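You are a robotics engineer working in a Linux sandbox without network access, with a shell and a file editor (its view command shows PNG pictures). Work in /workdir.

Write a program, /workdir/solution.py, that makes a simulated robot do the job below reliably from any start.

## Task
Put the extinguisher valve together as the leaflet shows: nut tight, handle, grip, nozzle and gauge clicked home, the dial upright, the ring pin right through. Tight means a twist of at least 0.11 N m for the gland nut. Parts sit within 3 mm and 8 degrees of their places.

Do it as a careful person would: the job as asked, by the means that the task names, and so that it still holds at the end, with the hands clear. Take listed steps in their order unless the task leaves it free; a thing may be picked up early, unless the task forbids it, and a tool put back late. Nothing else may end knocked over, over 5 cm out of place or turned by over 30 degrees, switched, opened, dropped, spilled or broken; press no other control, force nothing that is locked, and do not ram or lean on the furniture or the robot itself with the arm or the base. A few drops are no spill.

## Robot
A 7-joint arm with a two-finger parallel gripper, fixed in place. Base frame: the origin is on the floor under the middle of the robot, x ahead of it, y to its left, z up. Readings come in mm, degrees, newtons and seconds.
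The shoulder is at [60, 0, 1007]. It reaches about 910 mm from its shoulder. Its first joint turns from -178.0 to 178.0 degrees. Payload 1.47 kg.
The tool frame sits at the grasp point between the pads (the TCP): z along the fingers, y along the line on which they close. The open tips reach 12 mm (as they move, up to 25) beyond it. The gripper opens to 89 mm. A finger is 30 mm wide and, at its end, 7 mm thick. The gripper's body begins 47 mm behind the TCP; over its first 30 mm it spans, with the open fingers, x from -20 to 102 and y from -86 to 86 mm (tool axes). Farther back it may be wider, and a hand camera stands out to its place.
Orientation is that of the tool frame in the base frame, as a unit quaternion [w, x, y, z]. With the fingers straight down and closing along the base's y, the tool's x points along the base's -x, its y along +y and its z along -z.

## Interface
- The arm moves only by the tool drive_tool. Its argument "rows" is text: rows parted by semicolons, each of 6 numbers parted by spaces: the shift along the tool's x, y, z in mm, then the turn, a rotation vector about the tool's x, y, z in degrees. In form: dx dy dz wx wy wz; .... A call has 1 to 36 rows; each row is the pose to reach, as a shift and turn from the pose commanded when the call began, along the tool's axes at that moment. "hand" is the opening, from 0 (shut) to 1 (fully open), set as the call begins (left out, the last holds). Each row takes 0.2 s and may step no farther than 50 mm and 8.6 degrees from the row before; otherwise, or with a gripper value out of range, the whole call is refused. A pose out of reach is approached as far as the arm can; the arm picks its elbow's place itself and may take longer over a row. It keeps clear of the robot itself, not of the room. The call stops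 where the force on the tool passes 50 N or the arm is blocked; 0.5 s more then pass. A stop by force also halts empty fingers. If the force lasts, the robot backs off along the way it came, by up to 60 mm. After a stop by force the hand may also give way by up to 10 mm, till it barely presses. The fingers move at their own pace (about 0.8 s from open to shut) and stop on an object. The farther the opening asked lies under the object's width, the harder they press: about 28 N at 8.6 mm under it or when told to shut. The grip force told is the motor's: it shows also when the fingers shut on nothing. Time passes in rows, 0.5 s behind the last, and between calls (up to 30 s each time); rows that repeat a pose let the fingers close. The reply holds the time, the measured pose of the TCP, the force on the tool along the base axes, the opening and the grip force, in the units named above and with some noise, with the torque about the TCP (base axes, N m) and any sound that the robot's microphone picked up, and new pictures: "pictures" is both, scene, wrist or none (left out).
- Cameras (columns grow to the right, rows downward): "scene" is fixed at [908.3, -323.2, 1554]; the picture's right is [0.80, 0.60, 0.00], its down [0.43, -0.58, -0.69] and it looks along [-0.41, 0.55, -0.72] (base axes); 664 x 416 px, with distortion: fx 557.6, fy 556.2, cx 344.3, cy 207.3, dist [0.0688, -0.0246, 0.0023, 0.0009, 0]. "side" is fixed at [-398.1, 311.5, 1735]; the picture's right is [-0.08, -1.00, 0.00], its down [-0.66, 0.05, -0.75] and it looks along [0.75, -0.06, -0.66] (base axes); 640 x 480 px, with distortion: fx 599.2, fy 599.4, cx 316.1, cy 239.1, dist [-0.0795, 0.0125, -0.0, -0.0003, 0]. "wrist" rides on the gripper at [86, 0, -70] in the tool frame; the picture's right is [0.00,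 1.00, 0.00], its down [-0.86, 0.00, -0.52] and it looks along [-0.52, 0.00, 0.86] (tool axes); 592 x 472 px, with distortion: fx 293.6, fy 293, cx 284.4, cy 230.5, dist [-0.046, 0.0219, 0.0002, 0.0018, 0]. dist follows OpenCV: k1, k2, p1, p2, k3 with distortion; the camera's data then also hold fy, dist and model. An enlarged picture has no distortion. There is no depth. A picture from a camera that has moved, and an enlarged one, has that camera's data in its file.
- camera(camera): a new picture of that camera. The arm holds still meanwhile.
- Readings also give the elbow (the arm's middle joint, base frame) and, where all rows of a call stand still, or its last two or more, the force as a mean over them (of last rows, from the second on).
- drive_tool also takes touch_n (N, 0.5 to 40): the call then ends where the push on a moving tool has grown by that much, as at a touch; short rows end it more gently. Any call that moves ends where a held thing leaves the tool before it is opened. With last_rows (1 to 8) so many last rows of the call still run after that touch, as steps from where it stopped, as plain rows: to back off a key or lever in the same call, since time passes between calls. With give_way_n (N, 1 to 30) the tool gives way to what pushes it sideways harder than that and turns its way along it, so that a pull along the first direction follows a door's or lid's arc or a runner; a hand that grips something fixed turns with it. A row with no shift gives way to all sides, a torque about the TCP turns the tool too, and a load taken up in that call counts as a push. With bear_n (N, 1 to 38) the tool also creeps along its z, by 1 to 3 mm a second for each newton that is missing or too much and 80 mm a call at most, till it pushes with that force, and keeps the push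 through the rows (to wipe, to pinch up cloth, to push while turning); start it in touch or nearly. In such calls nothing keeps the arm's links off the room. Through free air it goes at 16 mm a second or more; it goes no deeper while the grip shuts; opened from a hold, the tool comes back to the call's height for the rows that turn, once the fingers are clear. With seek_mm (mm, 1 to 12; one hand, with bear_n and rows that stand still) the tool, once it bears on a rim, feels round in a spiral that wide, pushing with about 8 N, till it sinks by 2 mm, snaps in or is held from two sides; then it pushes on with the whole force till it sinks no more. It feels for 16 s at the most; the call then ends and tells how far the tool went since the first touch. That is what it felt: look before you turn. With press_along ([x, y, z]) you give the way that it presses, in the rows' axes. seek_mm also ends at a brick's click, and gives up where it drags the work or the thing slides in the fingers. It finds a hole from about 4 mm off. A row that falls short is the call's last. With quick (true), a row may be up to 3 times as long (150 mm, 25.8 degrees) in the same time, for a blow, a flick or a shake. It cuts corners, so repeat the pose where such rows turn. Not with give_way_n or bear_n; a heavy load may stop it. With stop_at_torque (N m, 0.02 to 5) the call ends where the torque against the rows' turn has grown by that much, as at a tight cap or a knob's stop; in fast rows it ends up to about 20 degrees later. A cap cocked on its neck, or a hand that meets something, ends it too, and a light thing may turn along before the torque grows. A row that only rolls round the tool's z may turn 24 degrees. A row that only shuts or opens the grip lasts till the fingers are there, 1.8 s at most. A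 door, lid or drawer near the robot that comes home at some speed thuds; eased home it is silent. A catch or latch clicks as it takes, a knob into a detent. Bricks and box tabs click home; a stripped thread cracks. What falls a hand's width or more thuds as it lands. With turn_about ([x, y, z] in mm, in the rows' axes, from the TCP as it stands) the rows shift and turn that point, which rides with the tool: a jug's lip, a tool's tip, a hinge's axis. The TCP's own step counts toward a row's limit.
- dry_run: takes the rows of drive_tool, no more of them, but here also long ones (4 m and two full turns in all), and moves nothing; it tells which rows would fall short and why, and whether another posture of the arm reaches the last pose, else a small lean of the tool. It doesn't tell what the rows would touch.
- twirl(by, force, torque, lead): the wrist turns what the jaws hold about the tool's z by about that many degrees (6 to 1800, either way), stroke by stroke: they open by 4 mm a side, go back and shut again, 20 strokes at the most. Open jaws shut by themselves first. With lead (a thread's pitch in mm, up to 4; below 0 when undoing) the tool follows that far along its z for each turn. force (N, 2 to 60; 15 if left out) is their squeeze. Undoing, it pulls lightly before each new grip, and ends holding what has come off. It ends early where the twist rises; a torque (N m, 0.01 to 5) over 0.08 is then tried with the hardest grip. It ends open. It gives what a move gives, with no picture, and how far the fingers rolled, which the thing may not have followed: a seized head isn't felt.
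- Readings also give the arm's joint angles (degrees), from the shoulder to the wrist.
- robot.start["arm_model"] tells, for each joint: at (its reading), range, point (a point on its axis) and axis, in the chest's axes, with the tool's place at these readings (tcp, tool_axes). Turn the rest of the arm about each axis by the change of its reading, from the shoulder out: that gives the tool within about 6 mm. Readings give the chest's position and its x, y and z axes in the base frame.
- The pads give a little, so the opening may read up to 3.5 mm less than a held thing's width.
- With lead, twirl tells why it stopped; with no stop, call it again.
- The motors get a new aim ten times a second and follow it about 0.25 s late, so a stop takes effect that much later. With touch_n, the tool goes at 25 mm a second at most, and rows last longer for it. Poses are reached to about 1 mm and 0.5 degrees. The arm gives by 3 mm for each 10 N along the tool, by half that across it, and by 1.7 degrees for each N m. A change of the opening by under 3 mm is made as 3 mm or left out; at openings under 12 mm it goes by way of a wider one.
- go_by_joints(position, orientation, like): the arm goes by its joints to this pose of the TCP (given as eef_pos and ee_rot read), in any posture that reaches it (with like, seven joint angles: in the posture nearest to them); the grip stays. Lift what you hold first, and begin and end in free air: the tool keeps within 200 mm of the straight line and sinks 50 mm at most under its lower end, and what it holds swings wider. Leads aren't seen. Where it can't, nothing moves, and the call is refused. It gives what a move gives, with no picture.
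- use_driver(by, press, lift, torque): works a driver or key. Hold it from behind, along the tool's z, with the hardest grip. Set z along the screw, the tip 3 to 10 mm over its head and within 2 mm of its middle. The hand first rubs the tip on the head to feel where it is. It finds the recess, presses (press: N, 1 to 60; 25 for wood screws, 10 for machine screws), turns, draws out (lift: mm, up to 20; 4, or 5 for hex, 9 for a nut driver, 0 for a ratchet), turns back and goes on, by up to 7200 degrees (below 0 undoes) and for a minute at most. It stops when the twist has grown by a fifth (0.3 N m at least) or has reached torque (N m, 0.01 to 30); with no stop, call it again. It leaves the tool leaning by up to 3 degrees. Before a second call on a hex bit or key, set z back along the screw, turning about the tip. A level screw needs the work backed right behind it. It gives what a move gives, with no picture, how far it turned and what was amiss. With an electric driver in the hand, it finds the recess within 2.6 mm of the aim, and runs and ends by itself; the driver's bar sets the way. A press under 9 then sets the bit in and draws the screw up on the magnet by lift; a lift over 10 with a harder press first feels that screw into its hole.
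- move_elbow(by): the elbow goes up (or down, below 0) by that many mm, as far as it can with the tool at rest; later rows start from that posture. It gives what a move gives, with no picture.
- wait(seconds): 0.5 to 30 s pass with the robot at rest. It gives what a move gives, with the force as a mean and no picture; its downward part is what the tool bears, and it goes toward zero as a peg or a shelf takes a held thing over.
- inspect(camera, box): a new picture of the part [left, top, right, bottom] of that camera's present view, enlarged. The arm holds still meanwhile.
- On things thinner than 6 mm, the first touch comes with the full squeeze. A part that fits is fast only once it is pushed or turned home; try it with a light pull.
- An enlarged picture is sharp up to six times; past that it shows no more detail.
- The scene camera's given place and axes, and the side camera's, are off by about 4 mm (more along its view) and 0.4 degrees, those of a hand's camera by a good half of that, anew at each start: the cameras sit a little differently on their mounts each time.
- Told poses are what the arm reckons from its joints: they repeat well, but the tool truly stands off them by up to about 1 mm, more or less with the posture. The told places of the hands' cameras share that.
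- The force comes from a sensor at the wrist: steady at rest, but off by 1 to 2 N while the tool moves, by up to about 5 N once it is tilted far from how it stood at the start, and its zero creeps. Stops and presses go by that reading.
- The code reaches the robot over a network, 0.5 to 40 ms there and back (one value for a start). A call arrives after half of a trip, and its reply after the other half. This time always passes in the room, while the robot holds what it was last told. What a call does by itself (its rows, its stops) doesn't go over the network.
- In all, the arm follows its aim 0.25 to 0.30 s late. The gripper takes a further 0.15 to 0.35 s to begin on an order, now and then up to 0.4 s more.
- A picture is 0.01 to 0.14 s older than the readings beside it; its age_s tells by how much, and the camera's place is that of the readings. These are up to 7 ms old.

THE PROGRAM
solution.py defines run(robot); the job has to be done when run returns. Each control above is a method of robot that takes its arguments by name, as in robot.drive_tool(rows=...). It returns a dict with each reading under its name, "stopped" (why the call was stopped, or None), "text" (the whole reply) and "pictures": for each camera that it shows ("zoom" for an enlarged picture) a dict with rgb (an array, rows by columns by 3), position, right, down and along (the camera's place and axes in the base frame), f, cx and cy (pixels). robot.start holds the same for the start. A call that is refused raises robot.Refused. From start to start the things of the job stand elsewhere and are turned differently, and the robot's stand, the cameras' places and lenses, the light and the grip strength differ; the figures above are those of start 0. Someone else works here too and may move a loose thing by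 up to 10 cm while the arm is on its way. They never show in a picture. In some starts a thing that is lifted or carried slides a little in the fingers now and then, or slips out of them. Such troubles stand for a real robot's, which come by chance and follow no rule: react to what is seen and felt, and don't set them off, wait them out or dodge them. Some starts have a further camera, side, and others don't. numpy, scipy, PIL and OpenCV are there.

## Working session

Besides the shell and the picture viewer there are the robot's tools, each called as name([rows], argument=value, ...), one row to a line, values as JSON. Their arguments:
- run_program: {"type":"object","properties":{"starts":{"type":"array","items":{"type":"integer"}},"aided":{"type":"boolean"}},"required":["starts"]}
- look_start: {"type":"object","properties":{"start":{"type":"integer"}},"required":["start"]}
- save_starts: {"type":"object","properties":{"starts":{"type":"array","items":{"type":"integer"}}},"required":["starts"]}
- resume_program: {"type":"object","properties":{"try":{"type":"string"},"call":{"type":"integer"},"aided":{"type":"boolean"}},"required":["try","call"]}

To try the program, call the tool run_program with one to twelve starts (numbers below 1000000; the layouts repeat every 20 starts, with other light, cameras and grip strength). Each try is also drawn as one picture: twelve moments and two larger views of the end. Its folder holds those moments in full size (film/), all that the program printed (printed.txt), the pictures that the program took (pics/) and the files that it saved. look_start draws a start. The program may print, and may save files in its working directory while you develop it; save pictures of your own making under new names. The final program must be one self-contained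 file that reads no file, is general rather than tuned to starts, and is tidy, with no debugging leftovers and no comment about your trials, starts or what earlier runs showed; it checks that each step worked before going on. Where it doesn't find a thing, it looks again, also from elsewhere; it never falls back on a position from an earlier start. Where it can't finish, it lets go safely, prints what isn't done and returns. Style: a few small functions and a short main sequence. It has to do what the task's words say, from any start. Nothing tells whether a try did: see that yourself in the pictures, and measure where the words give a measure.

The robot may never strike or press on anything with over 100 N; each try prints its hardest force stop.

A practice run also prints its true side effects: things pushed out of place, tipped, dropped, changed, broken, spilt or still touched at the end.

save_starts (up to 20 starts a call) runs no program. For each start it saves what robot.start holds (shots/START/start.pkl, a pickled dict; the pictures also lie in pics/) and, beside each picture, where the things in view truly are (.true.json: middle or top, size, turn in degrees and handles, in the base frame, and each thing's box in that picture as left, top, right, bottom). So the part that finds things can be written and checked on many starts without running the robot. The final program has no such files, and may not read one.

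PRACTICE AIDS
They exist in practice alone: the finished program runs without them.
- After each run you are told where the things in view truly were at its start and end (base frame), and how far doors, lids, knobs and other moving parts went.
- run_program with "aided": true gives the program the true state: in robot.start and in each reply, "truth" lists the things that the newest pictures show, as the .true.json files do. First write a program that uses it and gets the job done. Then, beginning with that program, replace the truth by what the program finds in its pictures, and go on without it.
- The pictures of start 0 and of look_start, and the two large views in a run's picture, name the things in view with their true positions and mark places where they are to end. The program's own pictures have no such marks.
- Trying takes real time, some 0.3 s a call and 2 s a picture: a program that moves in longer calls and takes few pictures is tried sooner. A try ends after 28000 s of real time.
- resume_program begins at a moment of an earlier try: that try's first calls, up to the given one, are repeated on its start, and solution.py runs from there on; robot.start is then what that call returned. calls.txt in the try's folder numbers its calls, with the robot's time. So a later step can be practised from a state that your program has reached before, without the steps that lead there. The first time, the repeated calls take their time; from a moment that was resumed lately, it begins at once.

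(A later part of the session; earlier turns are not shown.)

View /workdir/v/sc0.png

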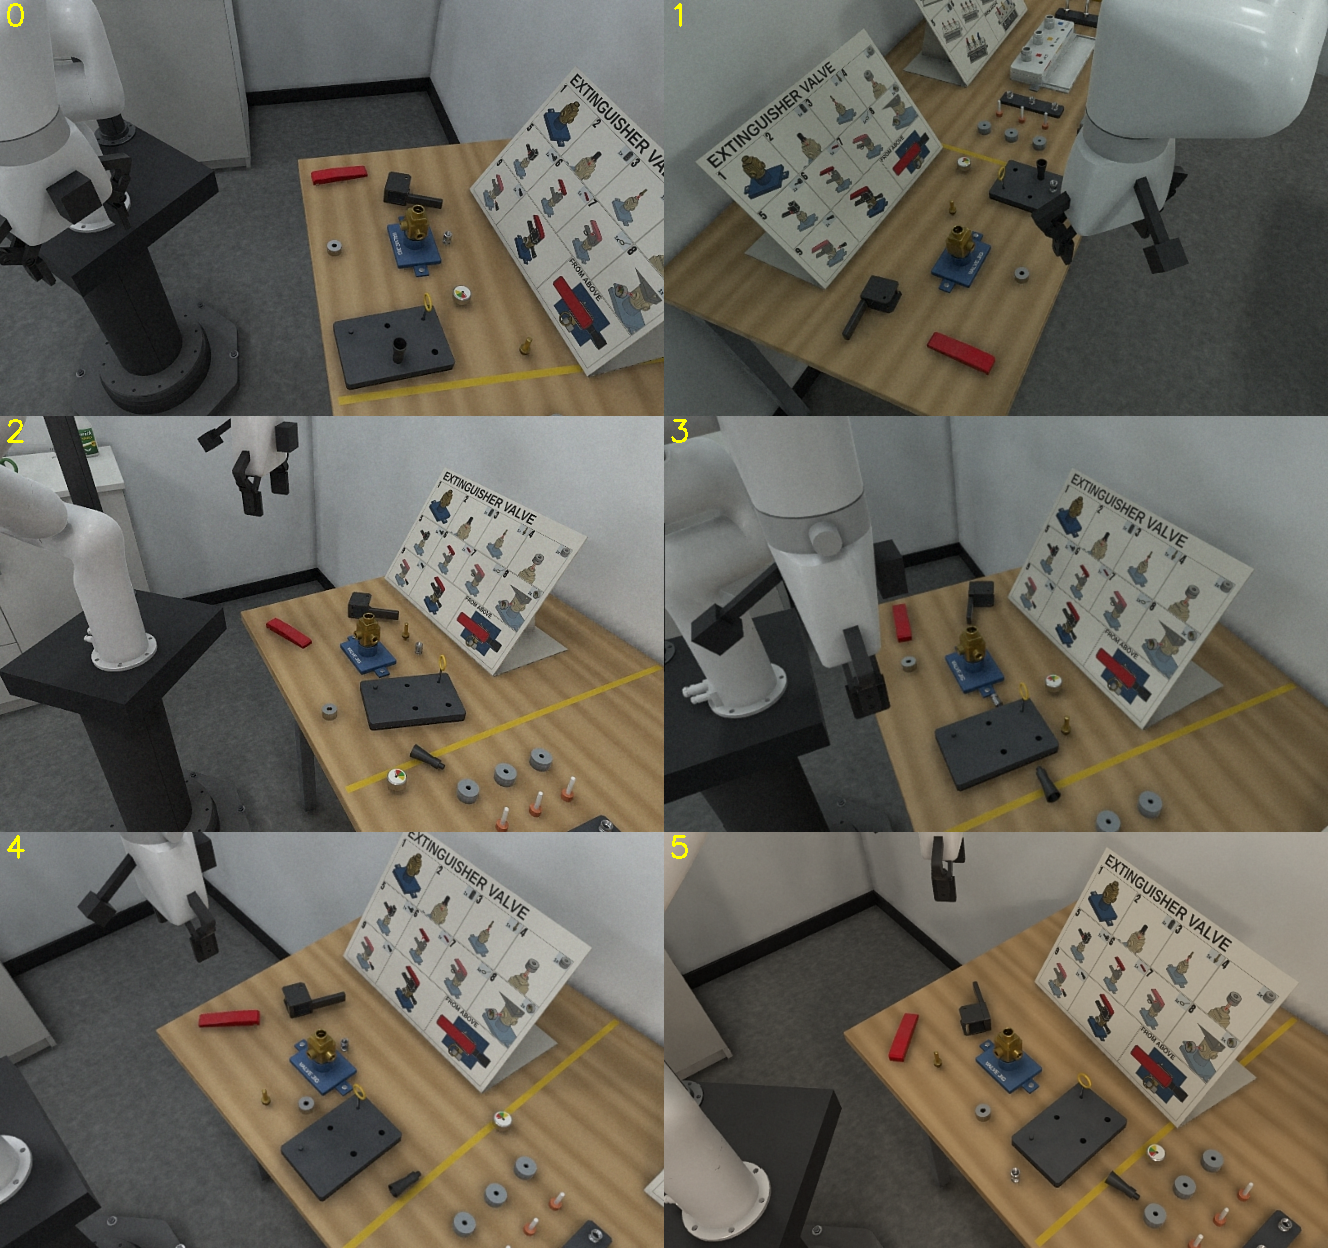

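View /workdir/v/sc1.png

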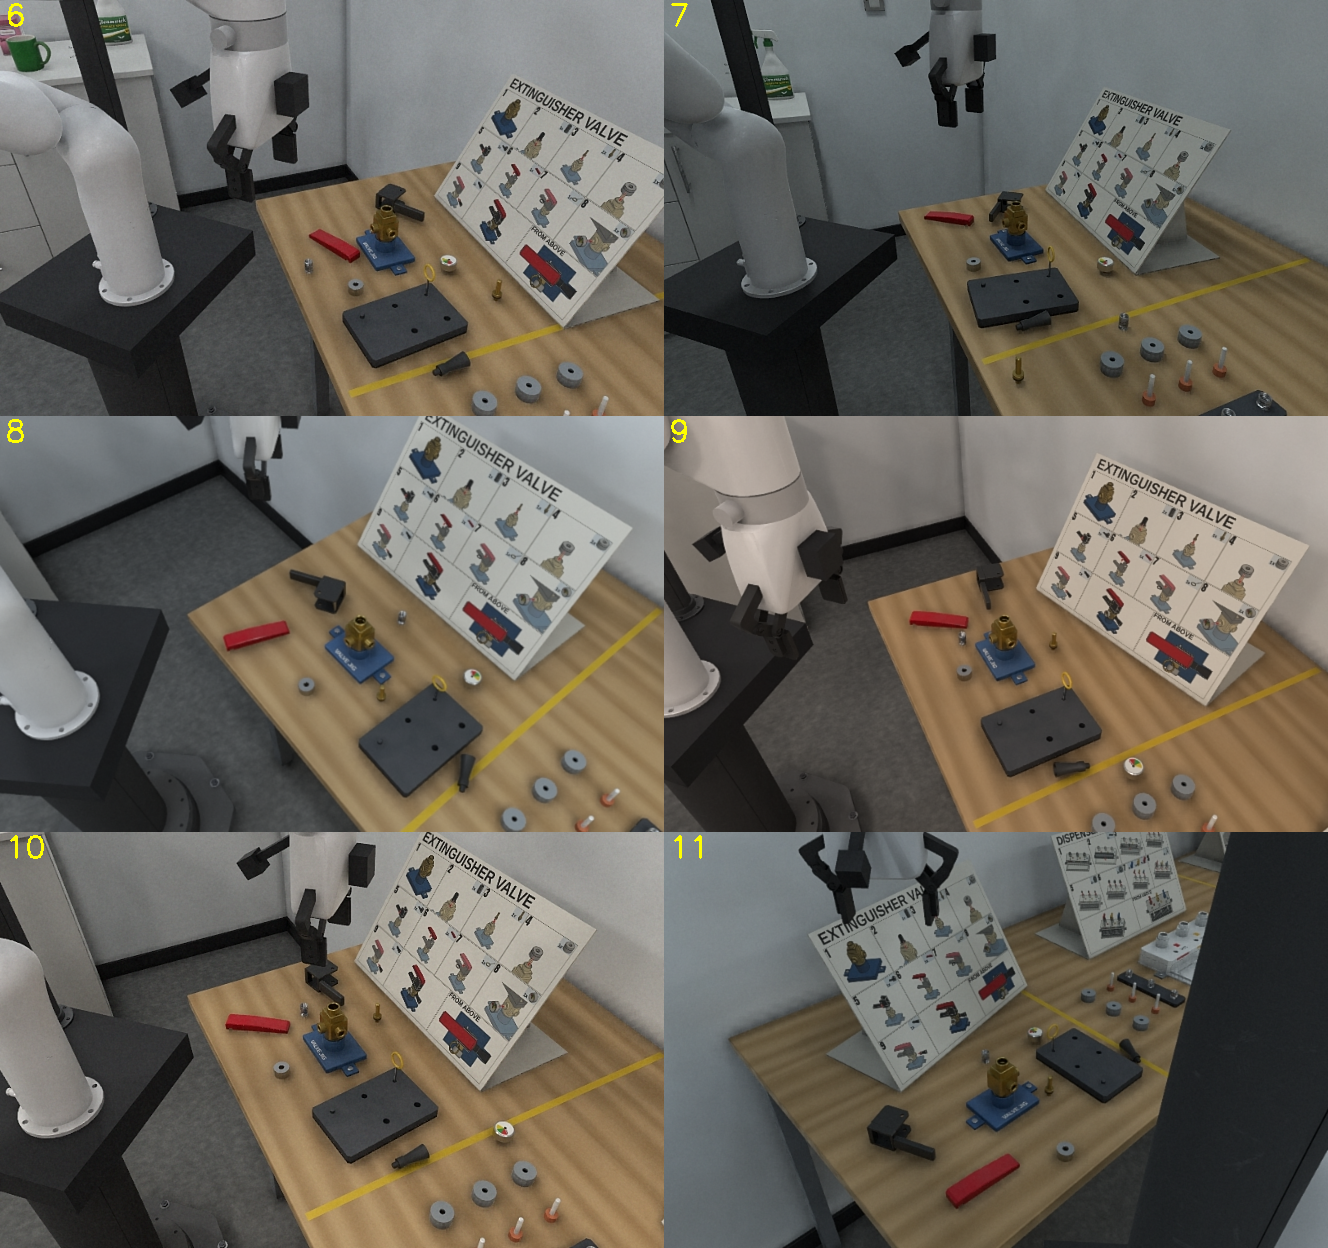

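View /workdir/v/sc2.png

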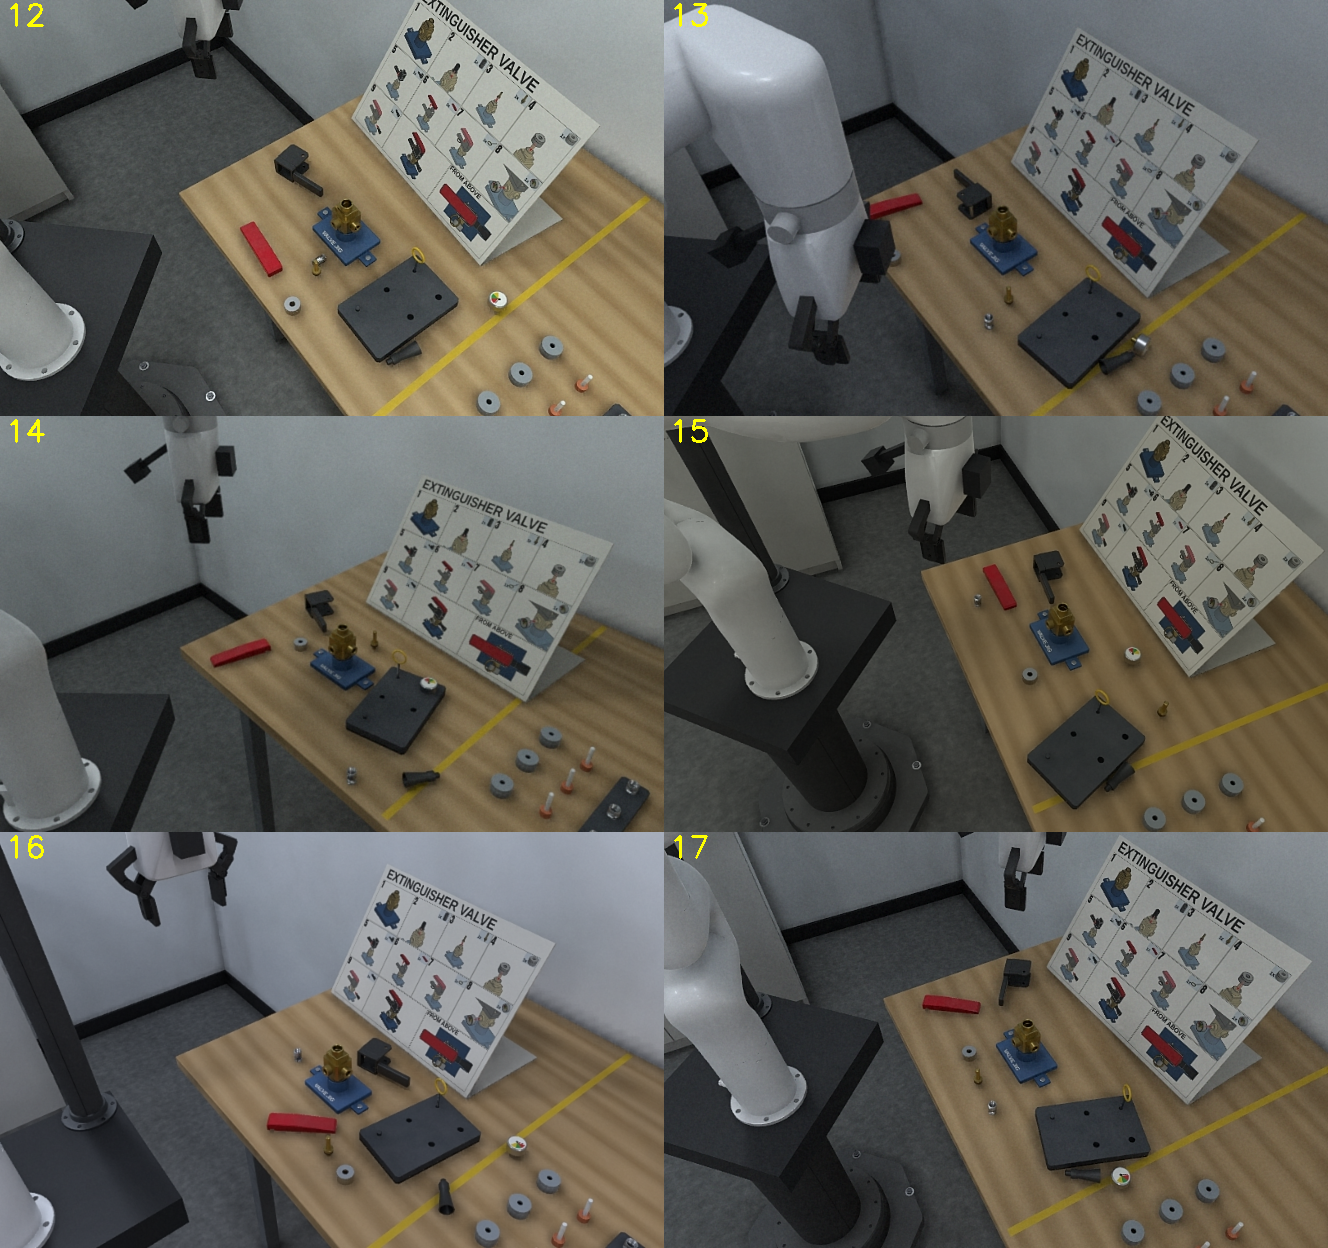

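```bash
cd /workdir; cat > solution.py <<'EOF'
import numpy as np, pickle
from scipy.spatial.transform import Rotation as Rot

def run(robot):
    print(robot.start.get("truth"))
    print(dir(robot))
    r = robot.inspect(camera="scene", box=[380, 40, 600, 260])
    print(r["text"])
    print({k: v for k, v in r["pictures"]["zoom"].items() if k != "rgb"}, r["pictures"]["zoom"]["rgb"].shape)
    for b in ([400,50,510,130],[490,70,600,160],[380,120,490,200],[460,150,570,250]):
        robot.inspect(camera="scene", box=b)
EOF
```

```text
(no output)
```

run_program(starts=[2], aided=true)

```text
start 2: the program ran to its end; ended at 0 s after 5 calls; force stops 0; side effects: none; picture: runs/003_start2/film.png
truly, at the start (base frame, mm): valve spring middle [642.0, 187.0, 762.0], turned 7.0 degrees; valve stem middle [606.0, 221.0, 772.0], turned -73.0 degrees; ring pin middle [702.0, 92.0, 791.0], turned -62.0 degrees; gland nut middle [533.0, -40.0, 758.0], turned 146.0 degrees; carrying handle middle [516.0, 294.0, 769.0], turned -173.0 degrees; squeeze grip middle [363.0, 154.0, 758.0], turned 158.0 degrees; pressure gauge middle [683.0, -148.0, 762.0], turned -45.0 degrees; nozzle middle [719.0, -86.0, 759.0], turned -79.0 degrees; valve parts holder middle [661.0, 36.0, 762.0], turned -62.0 degrees
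truly, at the end (base frame, mm): valve spring middle [642.0, 187.0, 762.0], turned 7.0 degrees; valve stem middle [606.0, 221.0, 772.0], turned -73.0 degrees; ring pin middle [702.0, 92.0, 791.0], turned -62.0 degrees; gland nut middle [533.0, -40.0, 758.0], turned 146.0 degrees; carrying handle middle [516.0, 294.0, 769.0], turned -173.0 degrees; squeeze grip middle [363.0, 154.0, 758.0], turned 158.0 degrees; pressure gauge middle [683.0, -148.0, 762.0], turned -45.0 degrees; nozzle middle [719.0, -86.0, 759.0], turned -79.0 degrees; valve parts holder middle [661.0, 36.0, 762.0], turned -62.0 degrees
[{'name': 'valve spring', 'centre': [642.0, 187.0, 762.0], 'size': [14.0, 14.0, 24.0], 'yaw': 7.0, 'tilt': 0, 'foot_top_z': [750.0, 774.0]}, {'name': 'valve stem', 'centre': [606.0, 221.0, 772.0], 'size': [16.0, 16.0, 44.0], 'yaw': -73.0, 'tilt': 0, 'foot_top_z': [750.0, 794.0]}, {'name': 'ring pin', 'centre': [702.0, 92.0, 791.0], 'size': [31.0, 4.0, 75.0], 'yaw': -62.0, 'tilt': 4, 'foot_top_z': [753.0, 829.0]}, {'name': 'gland nut', 'centre': [533.0, -40.0, 758.0], 'size': [26.0, 26.0, 16.0], 'yaw': 146.0, 'tilt': 0, 'foot_top_z': [750.0, 766.0]}, {'name': 'carrying handle', 'centre': [516.0, 294.0, 769.0], 'size': [115.0, 38.0, 54.0], 'yaw': -173.0, 'tilt': 90, 'foot_top_z': [750.0, 788.0]}, {'name': 'squeeze grip', 'centre': [363.0, 154.0, 758.0], 'size': [116.0, 28.0, 16.0], 'yaw': 158.0, 'tilt': 0, 'foot_top_z': [750.0, 766.0]}, {'name': 'pressure gauge', 'centre': [683.0, -148.0, 762.0], 'size': [30.0, 30.0, 25.0], 'yaw': -45.0, 'tilt': 0, 'foot_top_z': [750.0, 775.0]}, {'name': 'nozzle', 'centre': [719.0, -86.0, 759.0], 'size': [23.0, 23.0, 55.0], 'yaw': -79.0, 'tilt': 86, 'foot_top_z': [744.0, 774.0]}, {'name': 'valve parts holder', 'centre': [661.0, 36.0, 762.0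], 'size': [110.0, 170.0, 25.0], 'yaw': -62.0, 'tilt': 0, 'foot_top_z': [750.0, 775.0]}]
['Refused', '__class__', '__delattr__', '__dict__', '__dir__', '__doc__', '__eq__', '__firstlineno__', '__format__', '__ge__', '__getattr__', '__getattribute__', '__getstate__', '__gt__', '__hash__', '__init__', '__init_subclass__', '__le__', '__lt__', '__module__', '__ne__', '__new__', '__reduce__', '__reduce_ex__', '__repr__', '__setattr__', '__sizeof__', '__static_attributes__', '__str__', '__subclasshook__', '__weakref__', '_answer', '_n', 'start']
1.89 times; it has an f, cx and cy of its own
{'position': array([ 776.2, -637.9, 1408.9]), 'right': array([0.9437, 0.3309, 0.    ]), 'down': array([ 0.1917, -0.5468, -0.815 ]), 'along': array([-0.2697,  0.7691, -0.5794]), 'f': 965.0, 'cx': 60.8, 'cy': 315.2, 'age_s': 0.059} (415, 664, 3)
```

```bash
cd /workdir; ls -R runs/003_start2; cat runs/003_start2/calls.txt; python3 -c "
import cv2,glob,numpy as np
f=sorted(glob.glob('runs/003_start2/pics/*zoom*.png'))
print(f)
g=[cv2.resize(cv2.imread(x),(664,415)) for x in f[1:]]
cv2.imwrite('v/a.png',np.vstack([np.hstack(g[:2]),np.hstack(g[2:4])]))
"
```

```text
runs/003_start2:
calls.txt
film
film.png
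pics
printed.txt
solution.py

runs/003_start2/film:
00_0s.png
01_0s.png
02_0s.png
03_0s.png
04_0s.png
05_0s.png
06_0s.png
07_0s.png
08_0s.png
09_0s.png
10_0s.png
11_0s.png

runs/003_start2/pics:
000_scene.json
000_scene.png
000_side.json
000_side.png
000_wrist.json
000_wrist.png
001_zoom.json
001_zoom.png
002_zoom.json
002_zoom.png
003_zoom.json
003_zoom.png
004_zoom.json
004_zoom.png
005_zoom.json
005_zoom.png
1 0.1 s inspect
2 0.1 s inspect
3 0.1 s inspect
4 0.1 s inspect
5 0.1 s inspect
['runs/003_start2/pics/001_zoom.png', 'runs/003_start2/pics/002_zoom.png', 'runs/003_start2/pics/003_zoom.png', 'runs/003_start2/pics/004_zoom.png', 'runs/003_start2/pics/005_zoom.png']
```

View /workdir/v/a.png

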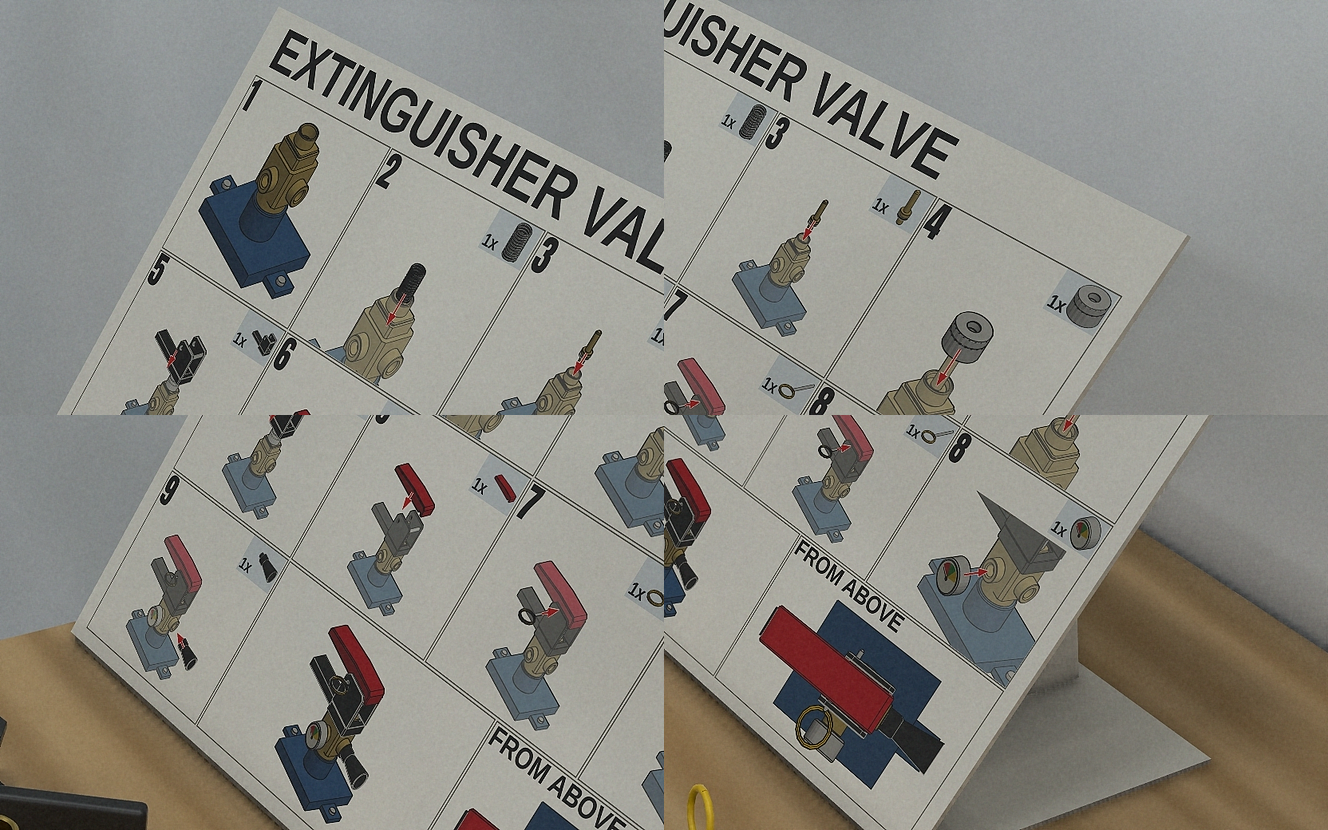

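```bash
cd /workdir; mkdir -p dev; cat > dev/base0.py <<'EOF'
import numpy as np, cv2, pickle, os
from scipy.spatial.transform import Rotation as Rot
from scipy.optimize import least_squares
np.set_printoptions(precision=2, suppress=True, linewidth=160)
UP = np.array([0., 0., 1.])
def unit(v):
    v = np.asarray(v, float); return v / np.linalg.norm(v)
def pose(R=None, p=(0, 0, 0)):
    T = np.eye(4)
    if R is not None: T[:3, :3] = R
    T[:3, 3] = p; return T
def rot(axis, deg): return Rot.from_rotvec(unit(axis) * np.radians(deg)).as_matrix()
def inv(T): return pose(T[:3, :3].T, -T[:3, :3].T @ T[:3, 3])
def flat(deg): return np.array([np.cos(np.radians(deg)), np.sin(np.radians(deg)), 0.])
def frame(z, x):
    z = unit(z); x = unit(x - z * np.dot(x, z)); return np.column_stack([x, np.cross(z, x), z])
def quat(R): return np.roll(Rot.from_matrix(R).as_quat(), 1)
def read_pose(r): return pose(Rot.from_quat(np.roll(r["ee_rot"], -1)).as_matrix(), r["eef_pos"])
def cam_pose(p): return pose(np.column_stack([p["right"], p["down"], p["along"]]), p["position"])
class Kin:
    def __init__(s, start):
        m = start["arm_model"]
        s.at = np.array(m["at"]); s.rng = np.array(m["range"])
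        C = pose(np.array(start["chest axes"]).T, start["chest position"])
        s.pt = np.array(m["point"]) @ C[:3, :3].T + C[:3, 3]
        s.ax = np.array([unit(a) for a in m["axis"]]) @ C[:3, :3].T
        s.T0 = C @ pose(np.array(m["tool_axes"]).T, m["tcp"])
    def fk(s, q):
        Rs = Rot.from_rotvec(s.ax * np.radians(q - s.at)[:, None]).as_matrix()
        R, p = np.eye(3), np.zeros(3); P = np.zeros((7, 3)); A = np.zeros((7, 3))
        for i in range(7):
            P[i] = R @ s.pt[i] + p; A[i] = R @ s.ax[i]
            R = R @ Rs[i]; p = P[i] - R @ s.pt[i]
        return pose(R, p) @ s.T0, P, A
    def ik(s, T, q0, n=60):
        q = np.array(q0, float)
        for it in range(n):
            F, P, A = s.fk(q)
            e = np.r_[(T[:3, 3] - F[:3, 3]) / 300, Rot.from_matrix(T[:3, :3] @ F[:3, :3].T).as_rotvec()]
            if np.abs(e).max() < 5e-4: return q
            J = np.vstack([np.cross(A, F[:3, 3] - P).T / 300, A.T])
            dq = np.degrees(J.T @ np.linalg.solve(J @ J.T + 1e-3 * np.eye(6), e))
            q = q + dq * min(1, 20 / np.abs(dq).max())
            q[6] = (q[6] + 180) % 360 - 180
            q = np.clip(q, s.rng[:, 0] + 3, s.rng[:, 1] - 3)
        return None
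class Arm:
    def __init__(s, robot):
        s.robot = robot; s.r = robot.start; s.kin = Kin(robot.start) if "arm_model" in robot.start else None
        s.cmd = read_pose(s.r); s.shots = []
    @property
    def T(s): return read_pose(s.r)
    @property
    def q(s): return np.array(s.r["joint angles"])
    def brief(s, tag=""):
        r = s.r
        print(tag, "t", r["time_s"], "p", r["eef_pos"], "F", r["force"], "M", r["torque"], "w", r["gripper_width"], r["grip_force"], "q", r["joint angles"], r["stopped"] or "", {k: v for k, v in r.items() if k in ("sound", "sounds")} or "")
    def move(s, T, step=45, turn=8, hold=0, **kw):
        D = inv(s.cmd) @ T
        rv = np.degrees(Rot.from_matrix(D[:3, :3]).as_rotvec())
        n = max(1, int(np.ceil(max(np.linalg.norm(D[:3, 3]) / step, np.linalg.norm(rv) / turn))))
        if n + hold > 36:
            s.move(s.cmd @ pose(Rot.from_rotvec(np.radians(rv) / 2).as_matrix(), D[:3, 3] / 2), step, turn, **kw)
            if s.r["stopped"]: return s.r
            return s.move(T, step, turn, hold, **kw)
        rows = [np.r_[D[:3, 3], rv] * min(1, (i + 1) / n) for i in range(n + hold)]
        s.r = s.robot.drive_tool(rows=";".join(" ".join("%.3f" % x for x in r) for r in rows), **kw)
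        s.cmd = s.T if s.r["stopped"] else T
        return s.r
    def jump(s, T):
        az = np.degrees(np.arctan2(T[1, 3], T[0, 3] - 60))
        q = s.kin.ik(T, [az, 10, 0, 80, 0, 70, 0]) if s.kin else None
        kw = {} if q is None else dict(like=[float(x) for x in q])
        s.r = s.robot.go_by_joints(position=[float(x) for x in T[:3, 3]], orientation=[float(x) for x in quat(T[:3, :3])], **kw)
        s.cmd = s.T
        return s.r
    def snap(s, name, box=None, cam="wrist"):
        r = s.robot.camera(camera=cam) if box is None else s.robot.inspect(camera=cam, box=[int(b) for b in box])
        p = r["pictures"]["zoom" if box is not None else cam]
        p["tool"] = s.T; p["name"] = name; p["width"] = s.r["gripper_width"]; p["truth"] = r.get("truth")
        pickle.dump(p, open("s_%s.pkl" % name, "wb"))
        return p
CAM = pose(np.column_stack([[0, 1, 0], [-0.8555, 0, -0.5177], [-0.5177, 0, 0.8555]]), [86, 0, -70])
def view_pose(target, az, el, dist):
    """tool pose with the camera at azimuth az / elevation el as seen from target; fingers beyond/below"""
    d = flat(az) * np.cos(np.radians(el)) + UP * np.sin(np.radians(el))
    along = -d; right = np.cross(UP, flat(az)) * -1; down = np.cross(along, right)
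    return pose(np.column_stack([right, down, along]), np.array(target) + d * dist) @ inv(CAM)
def zbox(p, P, half):
    c = inv(cam_pose(p)) @ np.r_[P, 1]
    u, v = p["cx"] + p["f"] * c[0] / c[2], p["cy"] + p["f"] * c[1] / c[2]
    return [u - half * 592 / 472, v - half, u + half * 592 / 472, v + half]
EOF
cat > dev/tools.py <<'EOF'
import numpy as np, cv2, pickle, glob, json, os, sys
np.set_printoptions(precision=2, suppress=True, linewidth=160)
def ray(p,u,v):
    if 'dist' in p:
        K=np.array([[p['f'],0,p['cx']],[0,p.get('fy',p['f']),p['cy']],[0,0,1]])
        x,y=cv2.undistortPoints(np.array([[[u,v]]],float),K,np.array(p['dist'],float))[0,0]
    else: x,y=(u-p['cx'])/p['f'],(v-p['cy'])/p.get('fy',p['f'])
    d=np.array(p['right'])*x+np.array(p['down'])*y+np.array(p['along']); return np.array(p['position'],float),d/np.linalg.norm(d)
def onz(p,u,v,z):
    o,d=ray(p,u,v); return o+d*(z-o[2])/d[2]
def tri(obs):
    A=np.zeros((3,3));b=np.zeros(3);R=[]
    for p,u,v in obs:
        o,d=ray(p,u,v);M=np.eye(3)-np.outer(d,d);A+=M;b+=M@o;R.append((M,o))
    X=np.linalg.solve(A,b);return X,[round(float(np.linalg.norm(M@(X-o))),2) for M,o in R]
def load(run,name):
    f=glob.glob(f'/workdir/runs/{run}*/**/s_{name}.pkl',recursive=True); return pickle.load(open(f[0],'rb'))
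def sheet(ims,out,cols=2,size=None,names=None,gamma=1.0):
    g=[]
    for i,x in enumerate(ims):
        im=(x['rgb'] if isinstance(x,dict) else x)[:,:,::-1].copy()
        if gamma!=1: im=(255*(im/255.)**gamma).astype(np.uint8)
        if size is None: size=im.shape[1::-1]
        if im.shape[1::-1]!=tuple(size): im=cv2.resize(im,size,interpolation=cv2.INTER_AREA)
        n=names[i] if names else (x.get('name','') if isinstance(x,dict) else '')
        cv2.putText(im,str(n),(4,16),0,0.55,(0,255,255),1); g.append(im)
    while len(g)%cols: g.append(g[0]*0)
    cv2.imwrite(out,np.vstack([np.hstack(g[i:i+cols]) for i in range(0,len(g),cols)]))
EOF
python3 -c "
import sys; sys.path.insert(0,'dev')
from tools import *
s=pickle.load(open('shots/2/start.pkl','rb')); p=s['pictures']['scene']
print(onz(p,368,658-416,765), onz(p,369,617-416,850), onz(p,382,671-416,755), onz(p,386,580-416,750),onz(p,494,675-416,750))
"
```

```text
[560.28 119.96 765.  ] [553.91 139.48 850.  ] [594.45 102.56 755.  ] [506.27 450.39 750.  ] [800.28 169.49 750.  ]
```

```bash
cd /workdir; cat > dev/e1.py <<'EOF'
def run(robot):
    print(os.getcwd(), os.listdir("."), os.path.exists("/workdir/dev/base0.py"))
    a = Arm(robot)
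    B = np.array([558, 125, 820.])
    def shot(name, P, az, el, dist, half):
        T = view_pose(P, az, el, dist)
        try:
            a.jump(pose(T[:3, :3], [T[0, 3], T[1, 3], max(T[2, 3], 0) + 100]))
        except robot.Refused as e:
            print(name, "refused", e); return
        a.move(T, hold=2); a.brief(name)
        p = a.snap(name)
        a.snap(name + "z", zbox(p, P, half))
        a.move(pose(T[:3, :3], T[:3, 3] + UP * 100))
    shot("leaf", [660, 330, 885], 225, 30, 330, 150)
    print(a.r["text"])
    shot("b0", B, 225, 35, 230, 85)
    shot("b1", B, 315, 35, 230, 85)
    shot("b2", B, 135, 40, 230, 85)
    shot("b3", B, 45, 70, 220, 85)
    shot("b4", B + [0, 0, 20], 300, 90, 200, 60)
    H = [516, 294, 769]
    shot("h0", H, 270, 90, 220, 85)
    shot("h1", H, 280, 45, 220, 85)
    shot("h2", H, 170, 40, 220, 85)
    shot("h3", H, 100, 45, 220, 85)
    G = [363, 154, 758]
    shot("g0", G, 70, 90, 220, 85)
    shot("g1", G, 70, 35, 220, 85)
    shot("g2", G, 150, 35, 220, 85)
EOF
cat dev/base0.py dev/e1.py > solution.py
```

```text
(no output)
```

run_program(starts=[2])

```text
start 2: the program ran to its end; ended at 72 s after 65 calls; force stops 0; side effects: none; picture: runs/004_start2/film.png
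truly, at the start (base frame, mm): valve spring middle [642.0, 187.0, 762.0], turned 7.0 degrees; valve stem middle [606.0, 221.0, 772.0], turned -73.0 degrees; ring pin middle [702.0, 92.0, 791.0], turned -62.0 degrees; gland nut middle [533.0, -40.0, 758.0], turned 146.0 degrees; carrying handle middle [516.0, 294.0, 769.0], turned -173.0 degrees; squeeze grip middle [363.0, 154.0, 758.0], turned 158.0 degrees; pressure gauge middle [683.0, -148.0, 762.0], turned -45.0 degrees; nozzle middle [719.0, -86.0, 759.0], turned -79.0 degrees; valve parts holder middle [661.0, 36.0, 762.0], turned -62.0 degrees
truly, at the end (base frame, mm): valve spring middle [642.0, 187.0, 762.0], turned 7.0 degrees; valve stem middle [606.0, 221.0, 772.0], turned -73.0 degrees; ring pin middle [702.0, 92.0, 791.0], turned -62.0 degrees; gland nut middle [533.0, -40.0, 758.0], turned 146.0 degrees; carrying handle middle [516.0, 294.0, 769.0], turned -173.0 degrees; squeeze grip middle [363.0, 154.0, 758.0], turned 158.0 degrees; pressure gauge middle [683.0, -148.0, 762.0], turned -45.0 degrees; nozzle middle [719.0, -86.0, 759.0], turned -79.0 degrees; valve parts holder middle [661.0, 36.0, 762.0], turned -62.0 degrees
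/workdir/runs/004_start2 ['.link', 'solution.py', 'printed.txt', 'pics'] True
leaf t 7.8 p [534.9, 204.7, 1030.0] F [-0.1, 0.0, 0.0] M [0.0, -0.01, 0.0] w 88.7 0.1 q [24.2, -9.9, -4.1, 127.0, 18.6, 38.0, 143.0]  
time_s: 9.0
eef_pos: [535.7, 204.1, 1129.8]
ee_rot: [0.228, -0.369, 0.896, 0.097]
force: [0.2, -0.1, -0.1]
torque: [0.01, 0.01, 0.0]
gripper_width: 88.7
grip_force: 0.0
joint angles: [22.3, -12.1, -3.3, 113.0, 14.6, 53.8, 148.1]
elbow: [51.9, -7.0, 1304.0]
joints allow a turn about the tool's z of: [30.0, -360.0]
chest position: [0.1, 0.1, 1007.0]
chest axes: [[1.0, 0.0, -0.0001], [0.0, 1.0, 0.0], [0.0001, 0.0, 1.0]]
b0 t 11.8 p [499.4, 66.4, 922.3] F [0.0, 0.2, -0.1] M [-0.03, -0.01, -0.01] w 88.7 0.0 q [6.0, -11.7, -1.8, 143.5, 28.0, 32.9, 117.9]  
b1 t 16.9 p [615.5, 67.2, 923.4] F [0.0, 0.1, 0.0] M [0.0, 0.0, -0.01] w 88.7 0.0 q [2.9, 33.8, -4.1, 77.0, 18.4, 87.2, 40.3]  
b2 t 23.1 p [506.5, 175.5, 929.8] F [0.0, 0.1, 0.0] M [-0.02, 0.01, -0.01] w 88.7 0.1 q [15.5, 0.8, 12.9, 124.8, -23.6, 51.2, -92.2]  
b3 t 27.9 p [560.7, 128.6, 941.4] F [-0.1, 0.3, -0.1] M [-0.03, -0.01, 0.0] w 88.7 0.1 q [7.1, 4.1, 5.4, 119.2, 7.4, 47.7, -37.2]  
b4 t 34.0 p [540.1, 157.4, 935.1] F [0.1, 0.1, 0.0] M [-0.02, 0.02, -0.02] w 88.7 0.0 q [18.8, 8.9, 12.1, 115.5, -38.1, 62.1, 111.0]  
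h0 t 40.0 p [515.6, 331.5, 884.3] F [-0.1, 0.2, 0.0] M [-0.02, 0.0, 0.0] w 88.7 0.1 q [50.3, 41.3, -7.8, 73.0, -17.0, 88.2, 137.4]  
h1 t 44.4 p [525.4, 239.1, 877.8] F [0.0, 0.2, -0.1] M [-0.03, 0.0, -0.01] w 88.7 0.1 q [28.8, 14.4, -6.5, 115.6, 20.1, 49.1, 89.5]  
h2 t 52.0 p [452.3, 305.0, 872.0] F [-0.2, 0.1, -0.1] M [-0.03, -0.03, -0.01] w 88.7 0.0 q [33.3, 6.4, 8.9, 129.9, -28.4, 35.5, -105.7]  
h3 t 56.7 p [505.7, 348.1, 876.6] F [-0.1, 0.4, 0.2] M [-0.06, -0.01, 0.0] w 88.7 0.0 q [39.8, 29.0, 3.3, 92.1, -14.4, 67.3, -50.7]  
g0 t 61.8 p [349.7, 119.5, 873.5] F [-0.1, 0.3, -0.1] M [-0.03, -0.02, -0.02] w 88.7 0.0 q [33.6, -36.2, -26.8, 170.6, 24.4, 29.0, -80.7]  
g1 t 66.5 p [387.7, 222.2, 855.1] F [0.2, 0.2, 0.1] M [-0.03, 0.02, -0.01] w 88.7 0.0 q [35.0, 10.9, 5.6, 121.9, -13.3, 69.0, -22.4]  
g2 t 71.2 p [300.2, 190.8, 854.4] F [0.0, 0.2, -0.1] M [-0.04, -0.01, -0.02] w 88.7 0.1 q [42.8, -23.6, 8.4, 162.6, -31.4, 41.3, -75.3]
```

```bash
cd /workdir; python3 -c "
import sys; sys.path.insert(0,'dev')
from tools import *
L=lambda n:load('004',n)
sheet([L(n) for n in ['leaf','b0z','b1z','b2z','b3z','b4z']],'v/a.png',cols=3)
sheet([L(n) for n in ['h0z','h1z','h2z','h3z','g0z','g1z']],'v/b.png',cols=3,gamma=0.6)
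"
```

```text
(no output)
```

View /workdir/v/a.png

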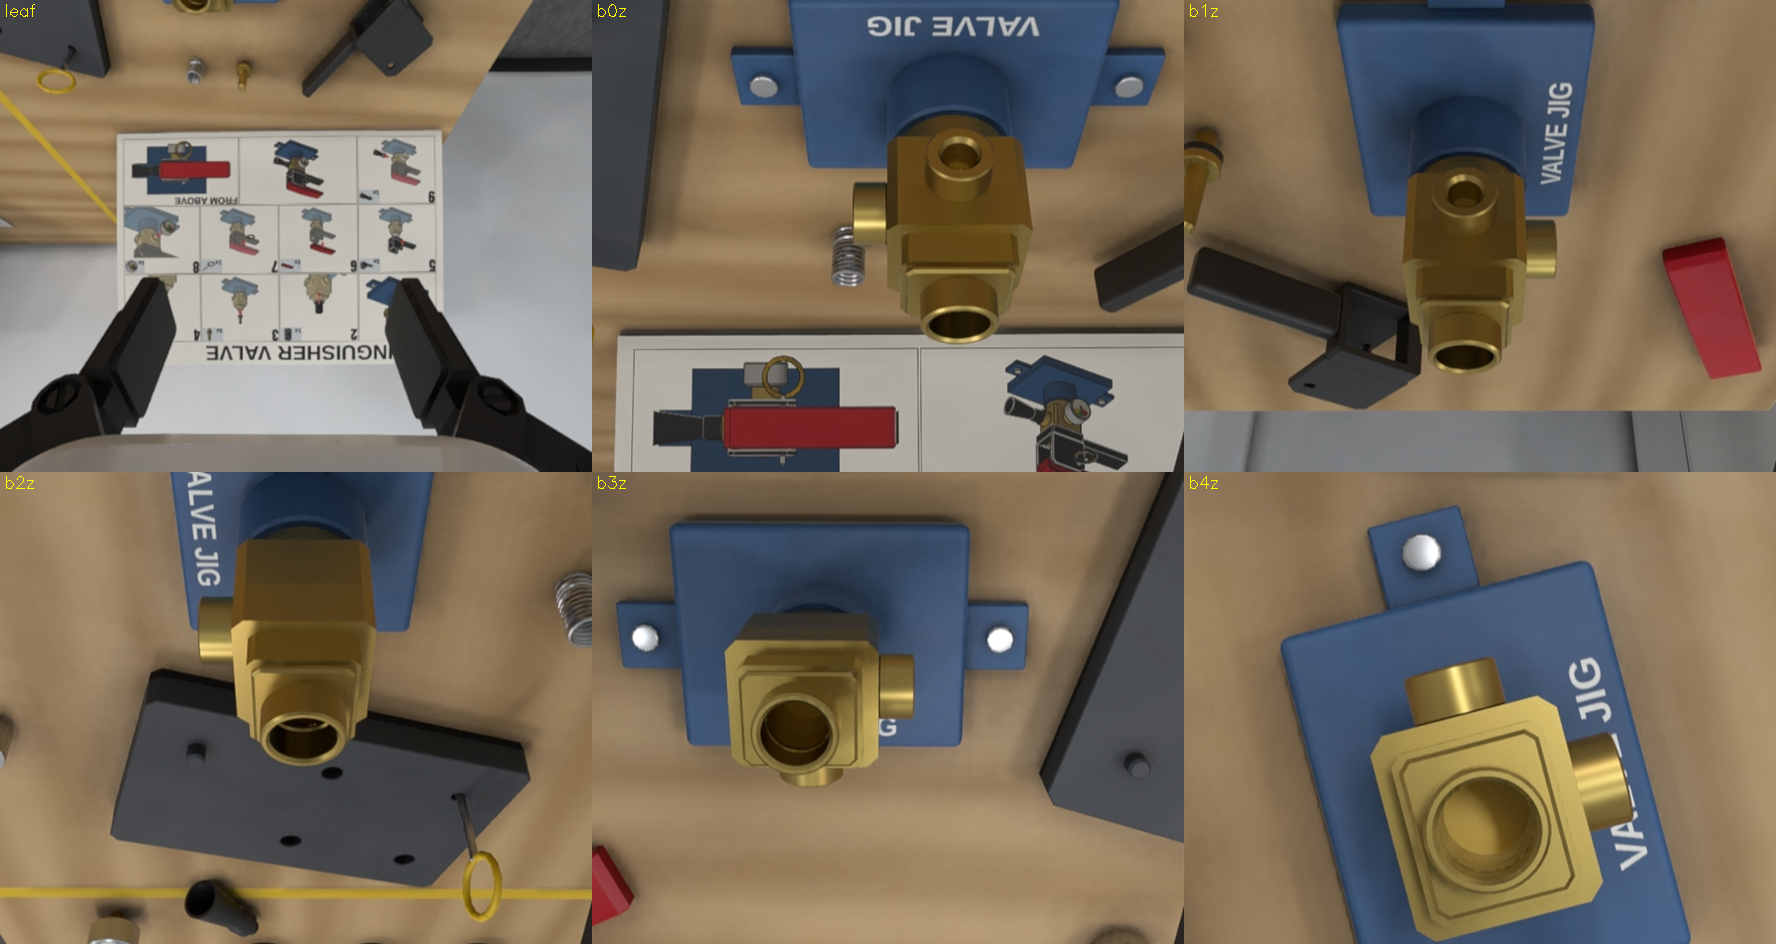

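View /workdir/v/b.png

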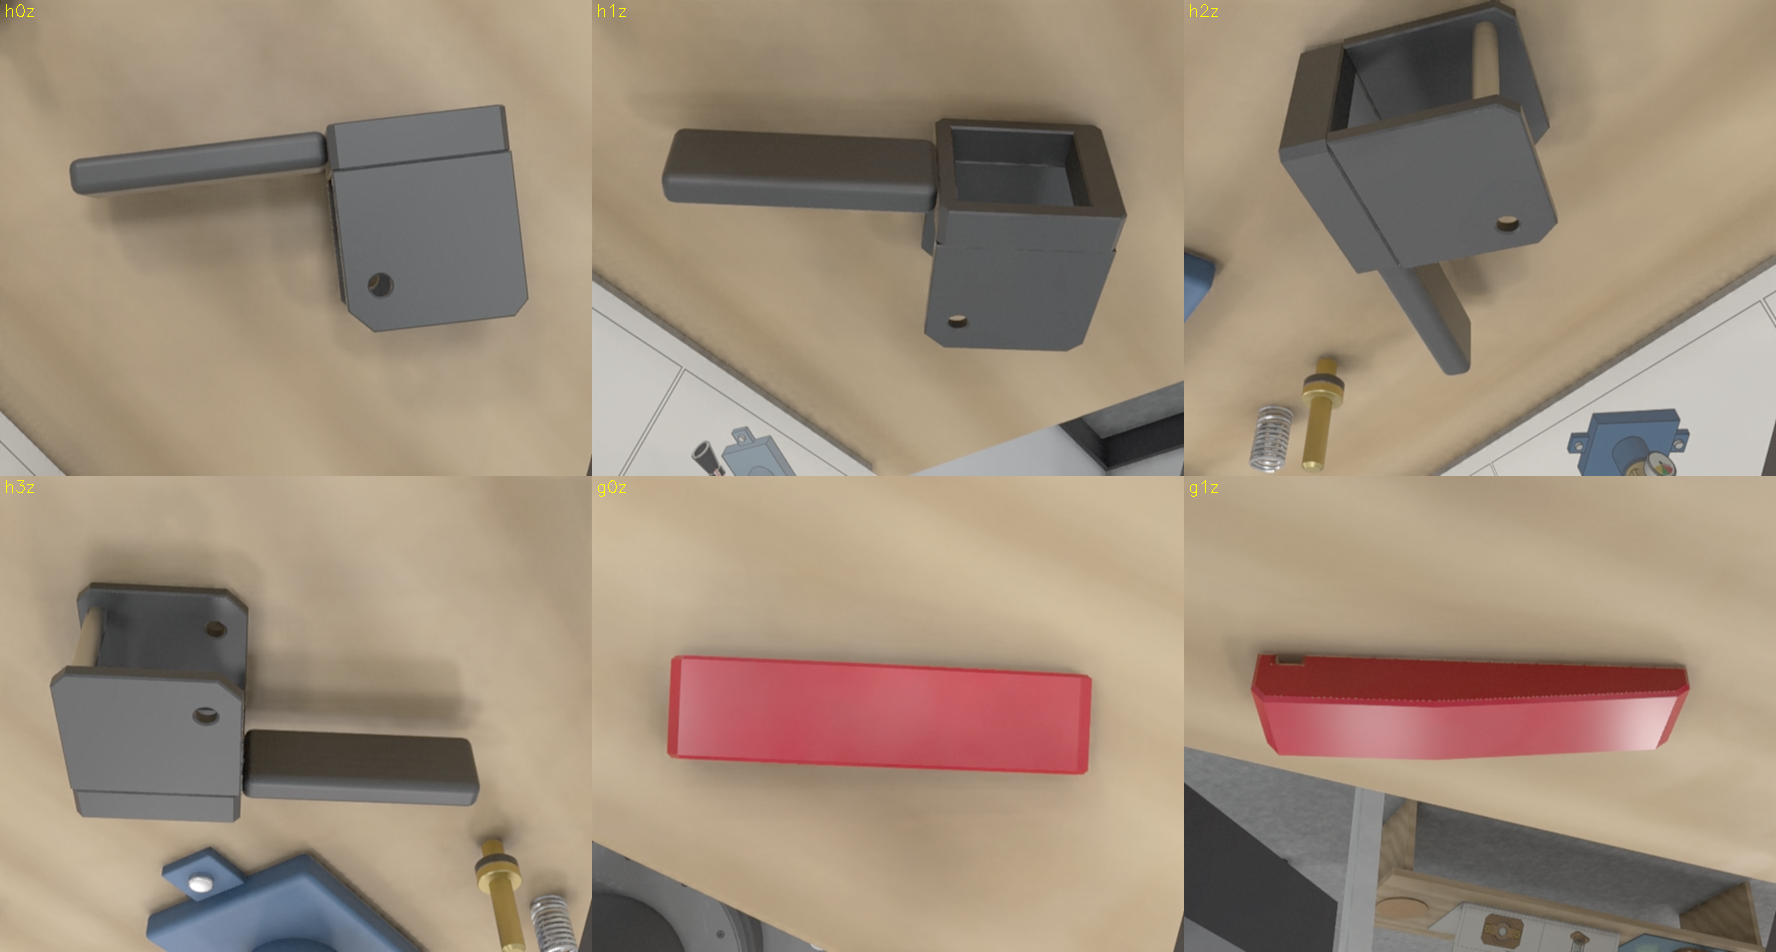

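```bash
cd /workdir; cat > dev/e2.py <<'EOF'
def run(robot):
    a = Arm(robot)
    def shot(name, P, az, el, dist, half):
        T = view_pose(P, az, el, dist)
        try:
            a.jump(pose(T[:3, :3], [T[0, 3], T[1, 3], max(T[2, 3], 0) + 100]))
        except robot.Refused as e:
            print(name, "refused", e); return
        a.move(T, hold=2)
        p = a.snap(name)
        if half: a.snap(name + "z", zbox(p, P, half))
        if name == "leaf":
            for i, (u, v) in enumerate([(180,170),(300,170),(400,170),(160,240),(245,240),(325,240),(400,240)]):
                a.snap("leaf%d" % i, [u-55, v-44, u+55, v+44])
        a.move(pose(T[:3, :3], T[:3, 3] + UP * 100))
    shot("leaf", [660, 330, 885], 225, 30, 330, 0)
    shot("s0", [624, 204, 770], 50, 90, 200, 70)
    shot("s1", [624, 204, 770], 250, 30, 190, 65)
    shot("n0", [533, -40, 758], 0, 90, 170, 42)
    shot("n1", [533, -40, 758], 250, 30, 170, 42)
    shot("ga0", [683, -148, 770], 90, 90, 170, 42)
    shot("ga1", [683, -148, 762], 130, 25, 170, 42)
    shot("ga2", [683, -148, 762], 220, 25, 170, 42)
    shot("z0", [719, -86, 759], 90, 90, 170, 60)
    shot("z1", [719, -86, 759], 250, 40, 170, 60)
    shot("z2", [719, -86, 759], 120, 40, 170, 60)
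    shot("p0", [702, 92, 795], 208, 30, 190, 75)
    shot("p1", [702, 92, 795], 298, 30, 190, 75)
    shot("k0", [661, 36, 765], 298, 90, 260, 110)
    shot("k1", [661, 36, 765], 208, 40, 260, 110)
    shot("g3", [363, 154, 758], 338, 40, 220, 60)
    shot("g4", [363, 154, 758], 68, 15, 220, 85)
EOF
cat dev/base0.py dev/e2.py > solution.py
```

```text
(no output)
```

run_program(starts=[2], aided=true)

```text
start 2: the program ran to its end; ended at 107 s after 87 calls; force stops 0; side effects: none; picture: runs/005_start2/film.png
truly, at the start (base frame, mm): valve spring middle [642.0, 187.0, 762.0], turned 7.0 degrees; valve stem middle [606.0, 221.0, 772.0], turned -73.0 degrees; ring pin middle [702.0, 92.0, 791.0], turned -62.0 degrees; gland nut middle [533.0, -40.0, 758.0], turned 146.0 degrees; carrying handle middle [516.0, 294.0, 769.0], turned -173.0 degrees; squeeze grip middle [363.0, 154.0, 758.0], turned 158.0 degrees; pressure gauge middle [683.0, -148.0, 762.0], turned -45.0 degrees; nozzle middle [719.0, -86.0, 759.0], turned -79.0 degrees; valve parts holder middle [661.0, 36.0, 762.0], turned -62.0 degrees
truly, at the end (base frame, mm): valve spring middle [642.0, 187.0, 762.0], turned 7.0 degrees; valve stem middle [606.0, 221.0, 772.0], turned -73.0 degrees; ring pin middle [702.0, 92.0, 791.0], turned -62.0 degrees; gland nut middle [533.0, -40.0, 758.0], turned 146.0 degrees; carrying handle middle [516.0, 294.0, 769.0], turned -173.0 degrees; squeeze grip middle [363.0, 154.0, 758.0], turned 158.0 degrees; pressure gauge middle [683.0, -148.0, 762.0], turned -45.0 degrees; nozzle middle [719.0, -86.0, 759.0], turned -79.0 degrees; leaflet middle [710.0, 375.0, 883.0], turned -44.0 degrees; valve parts holder middle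 [661.0, 36.0, 762.0], turned -62.0 degrees
p1 refused it found no way there; nothing moved
```

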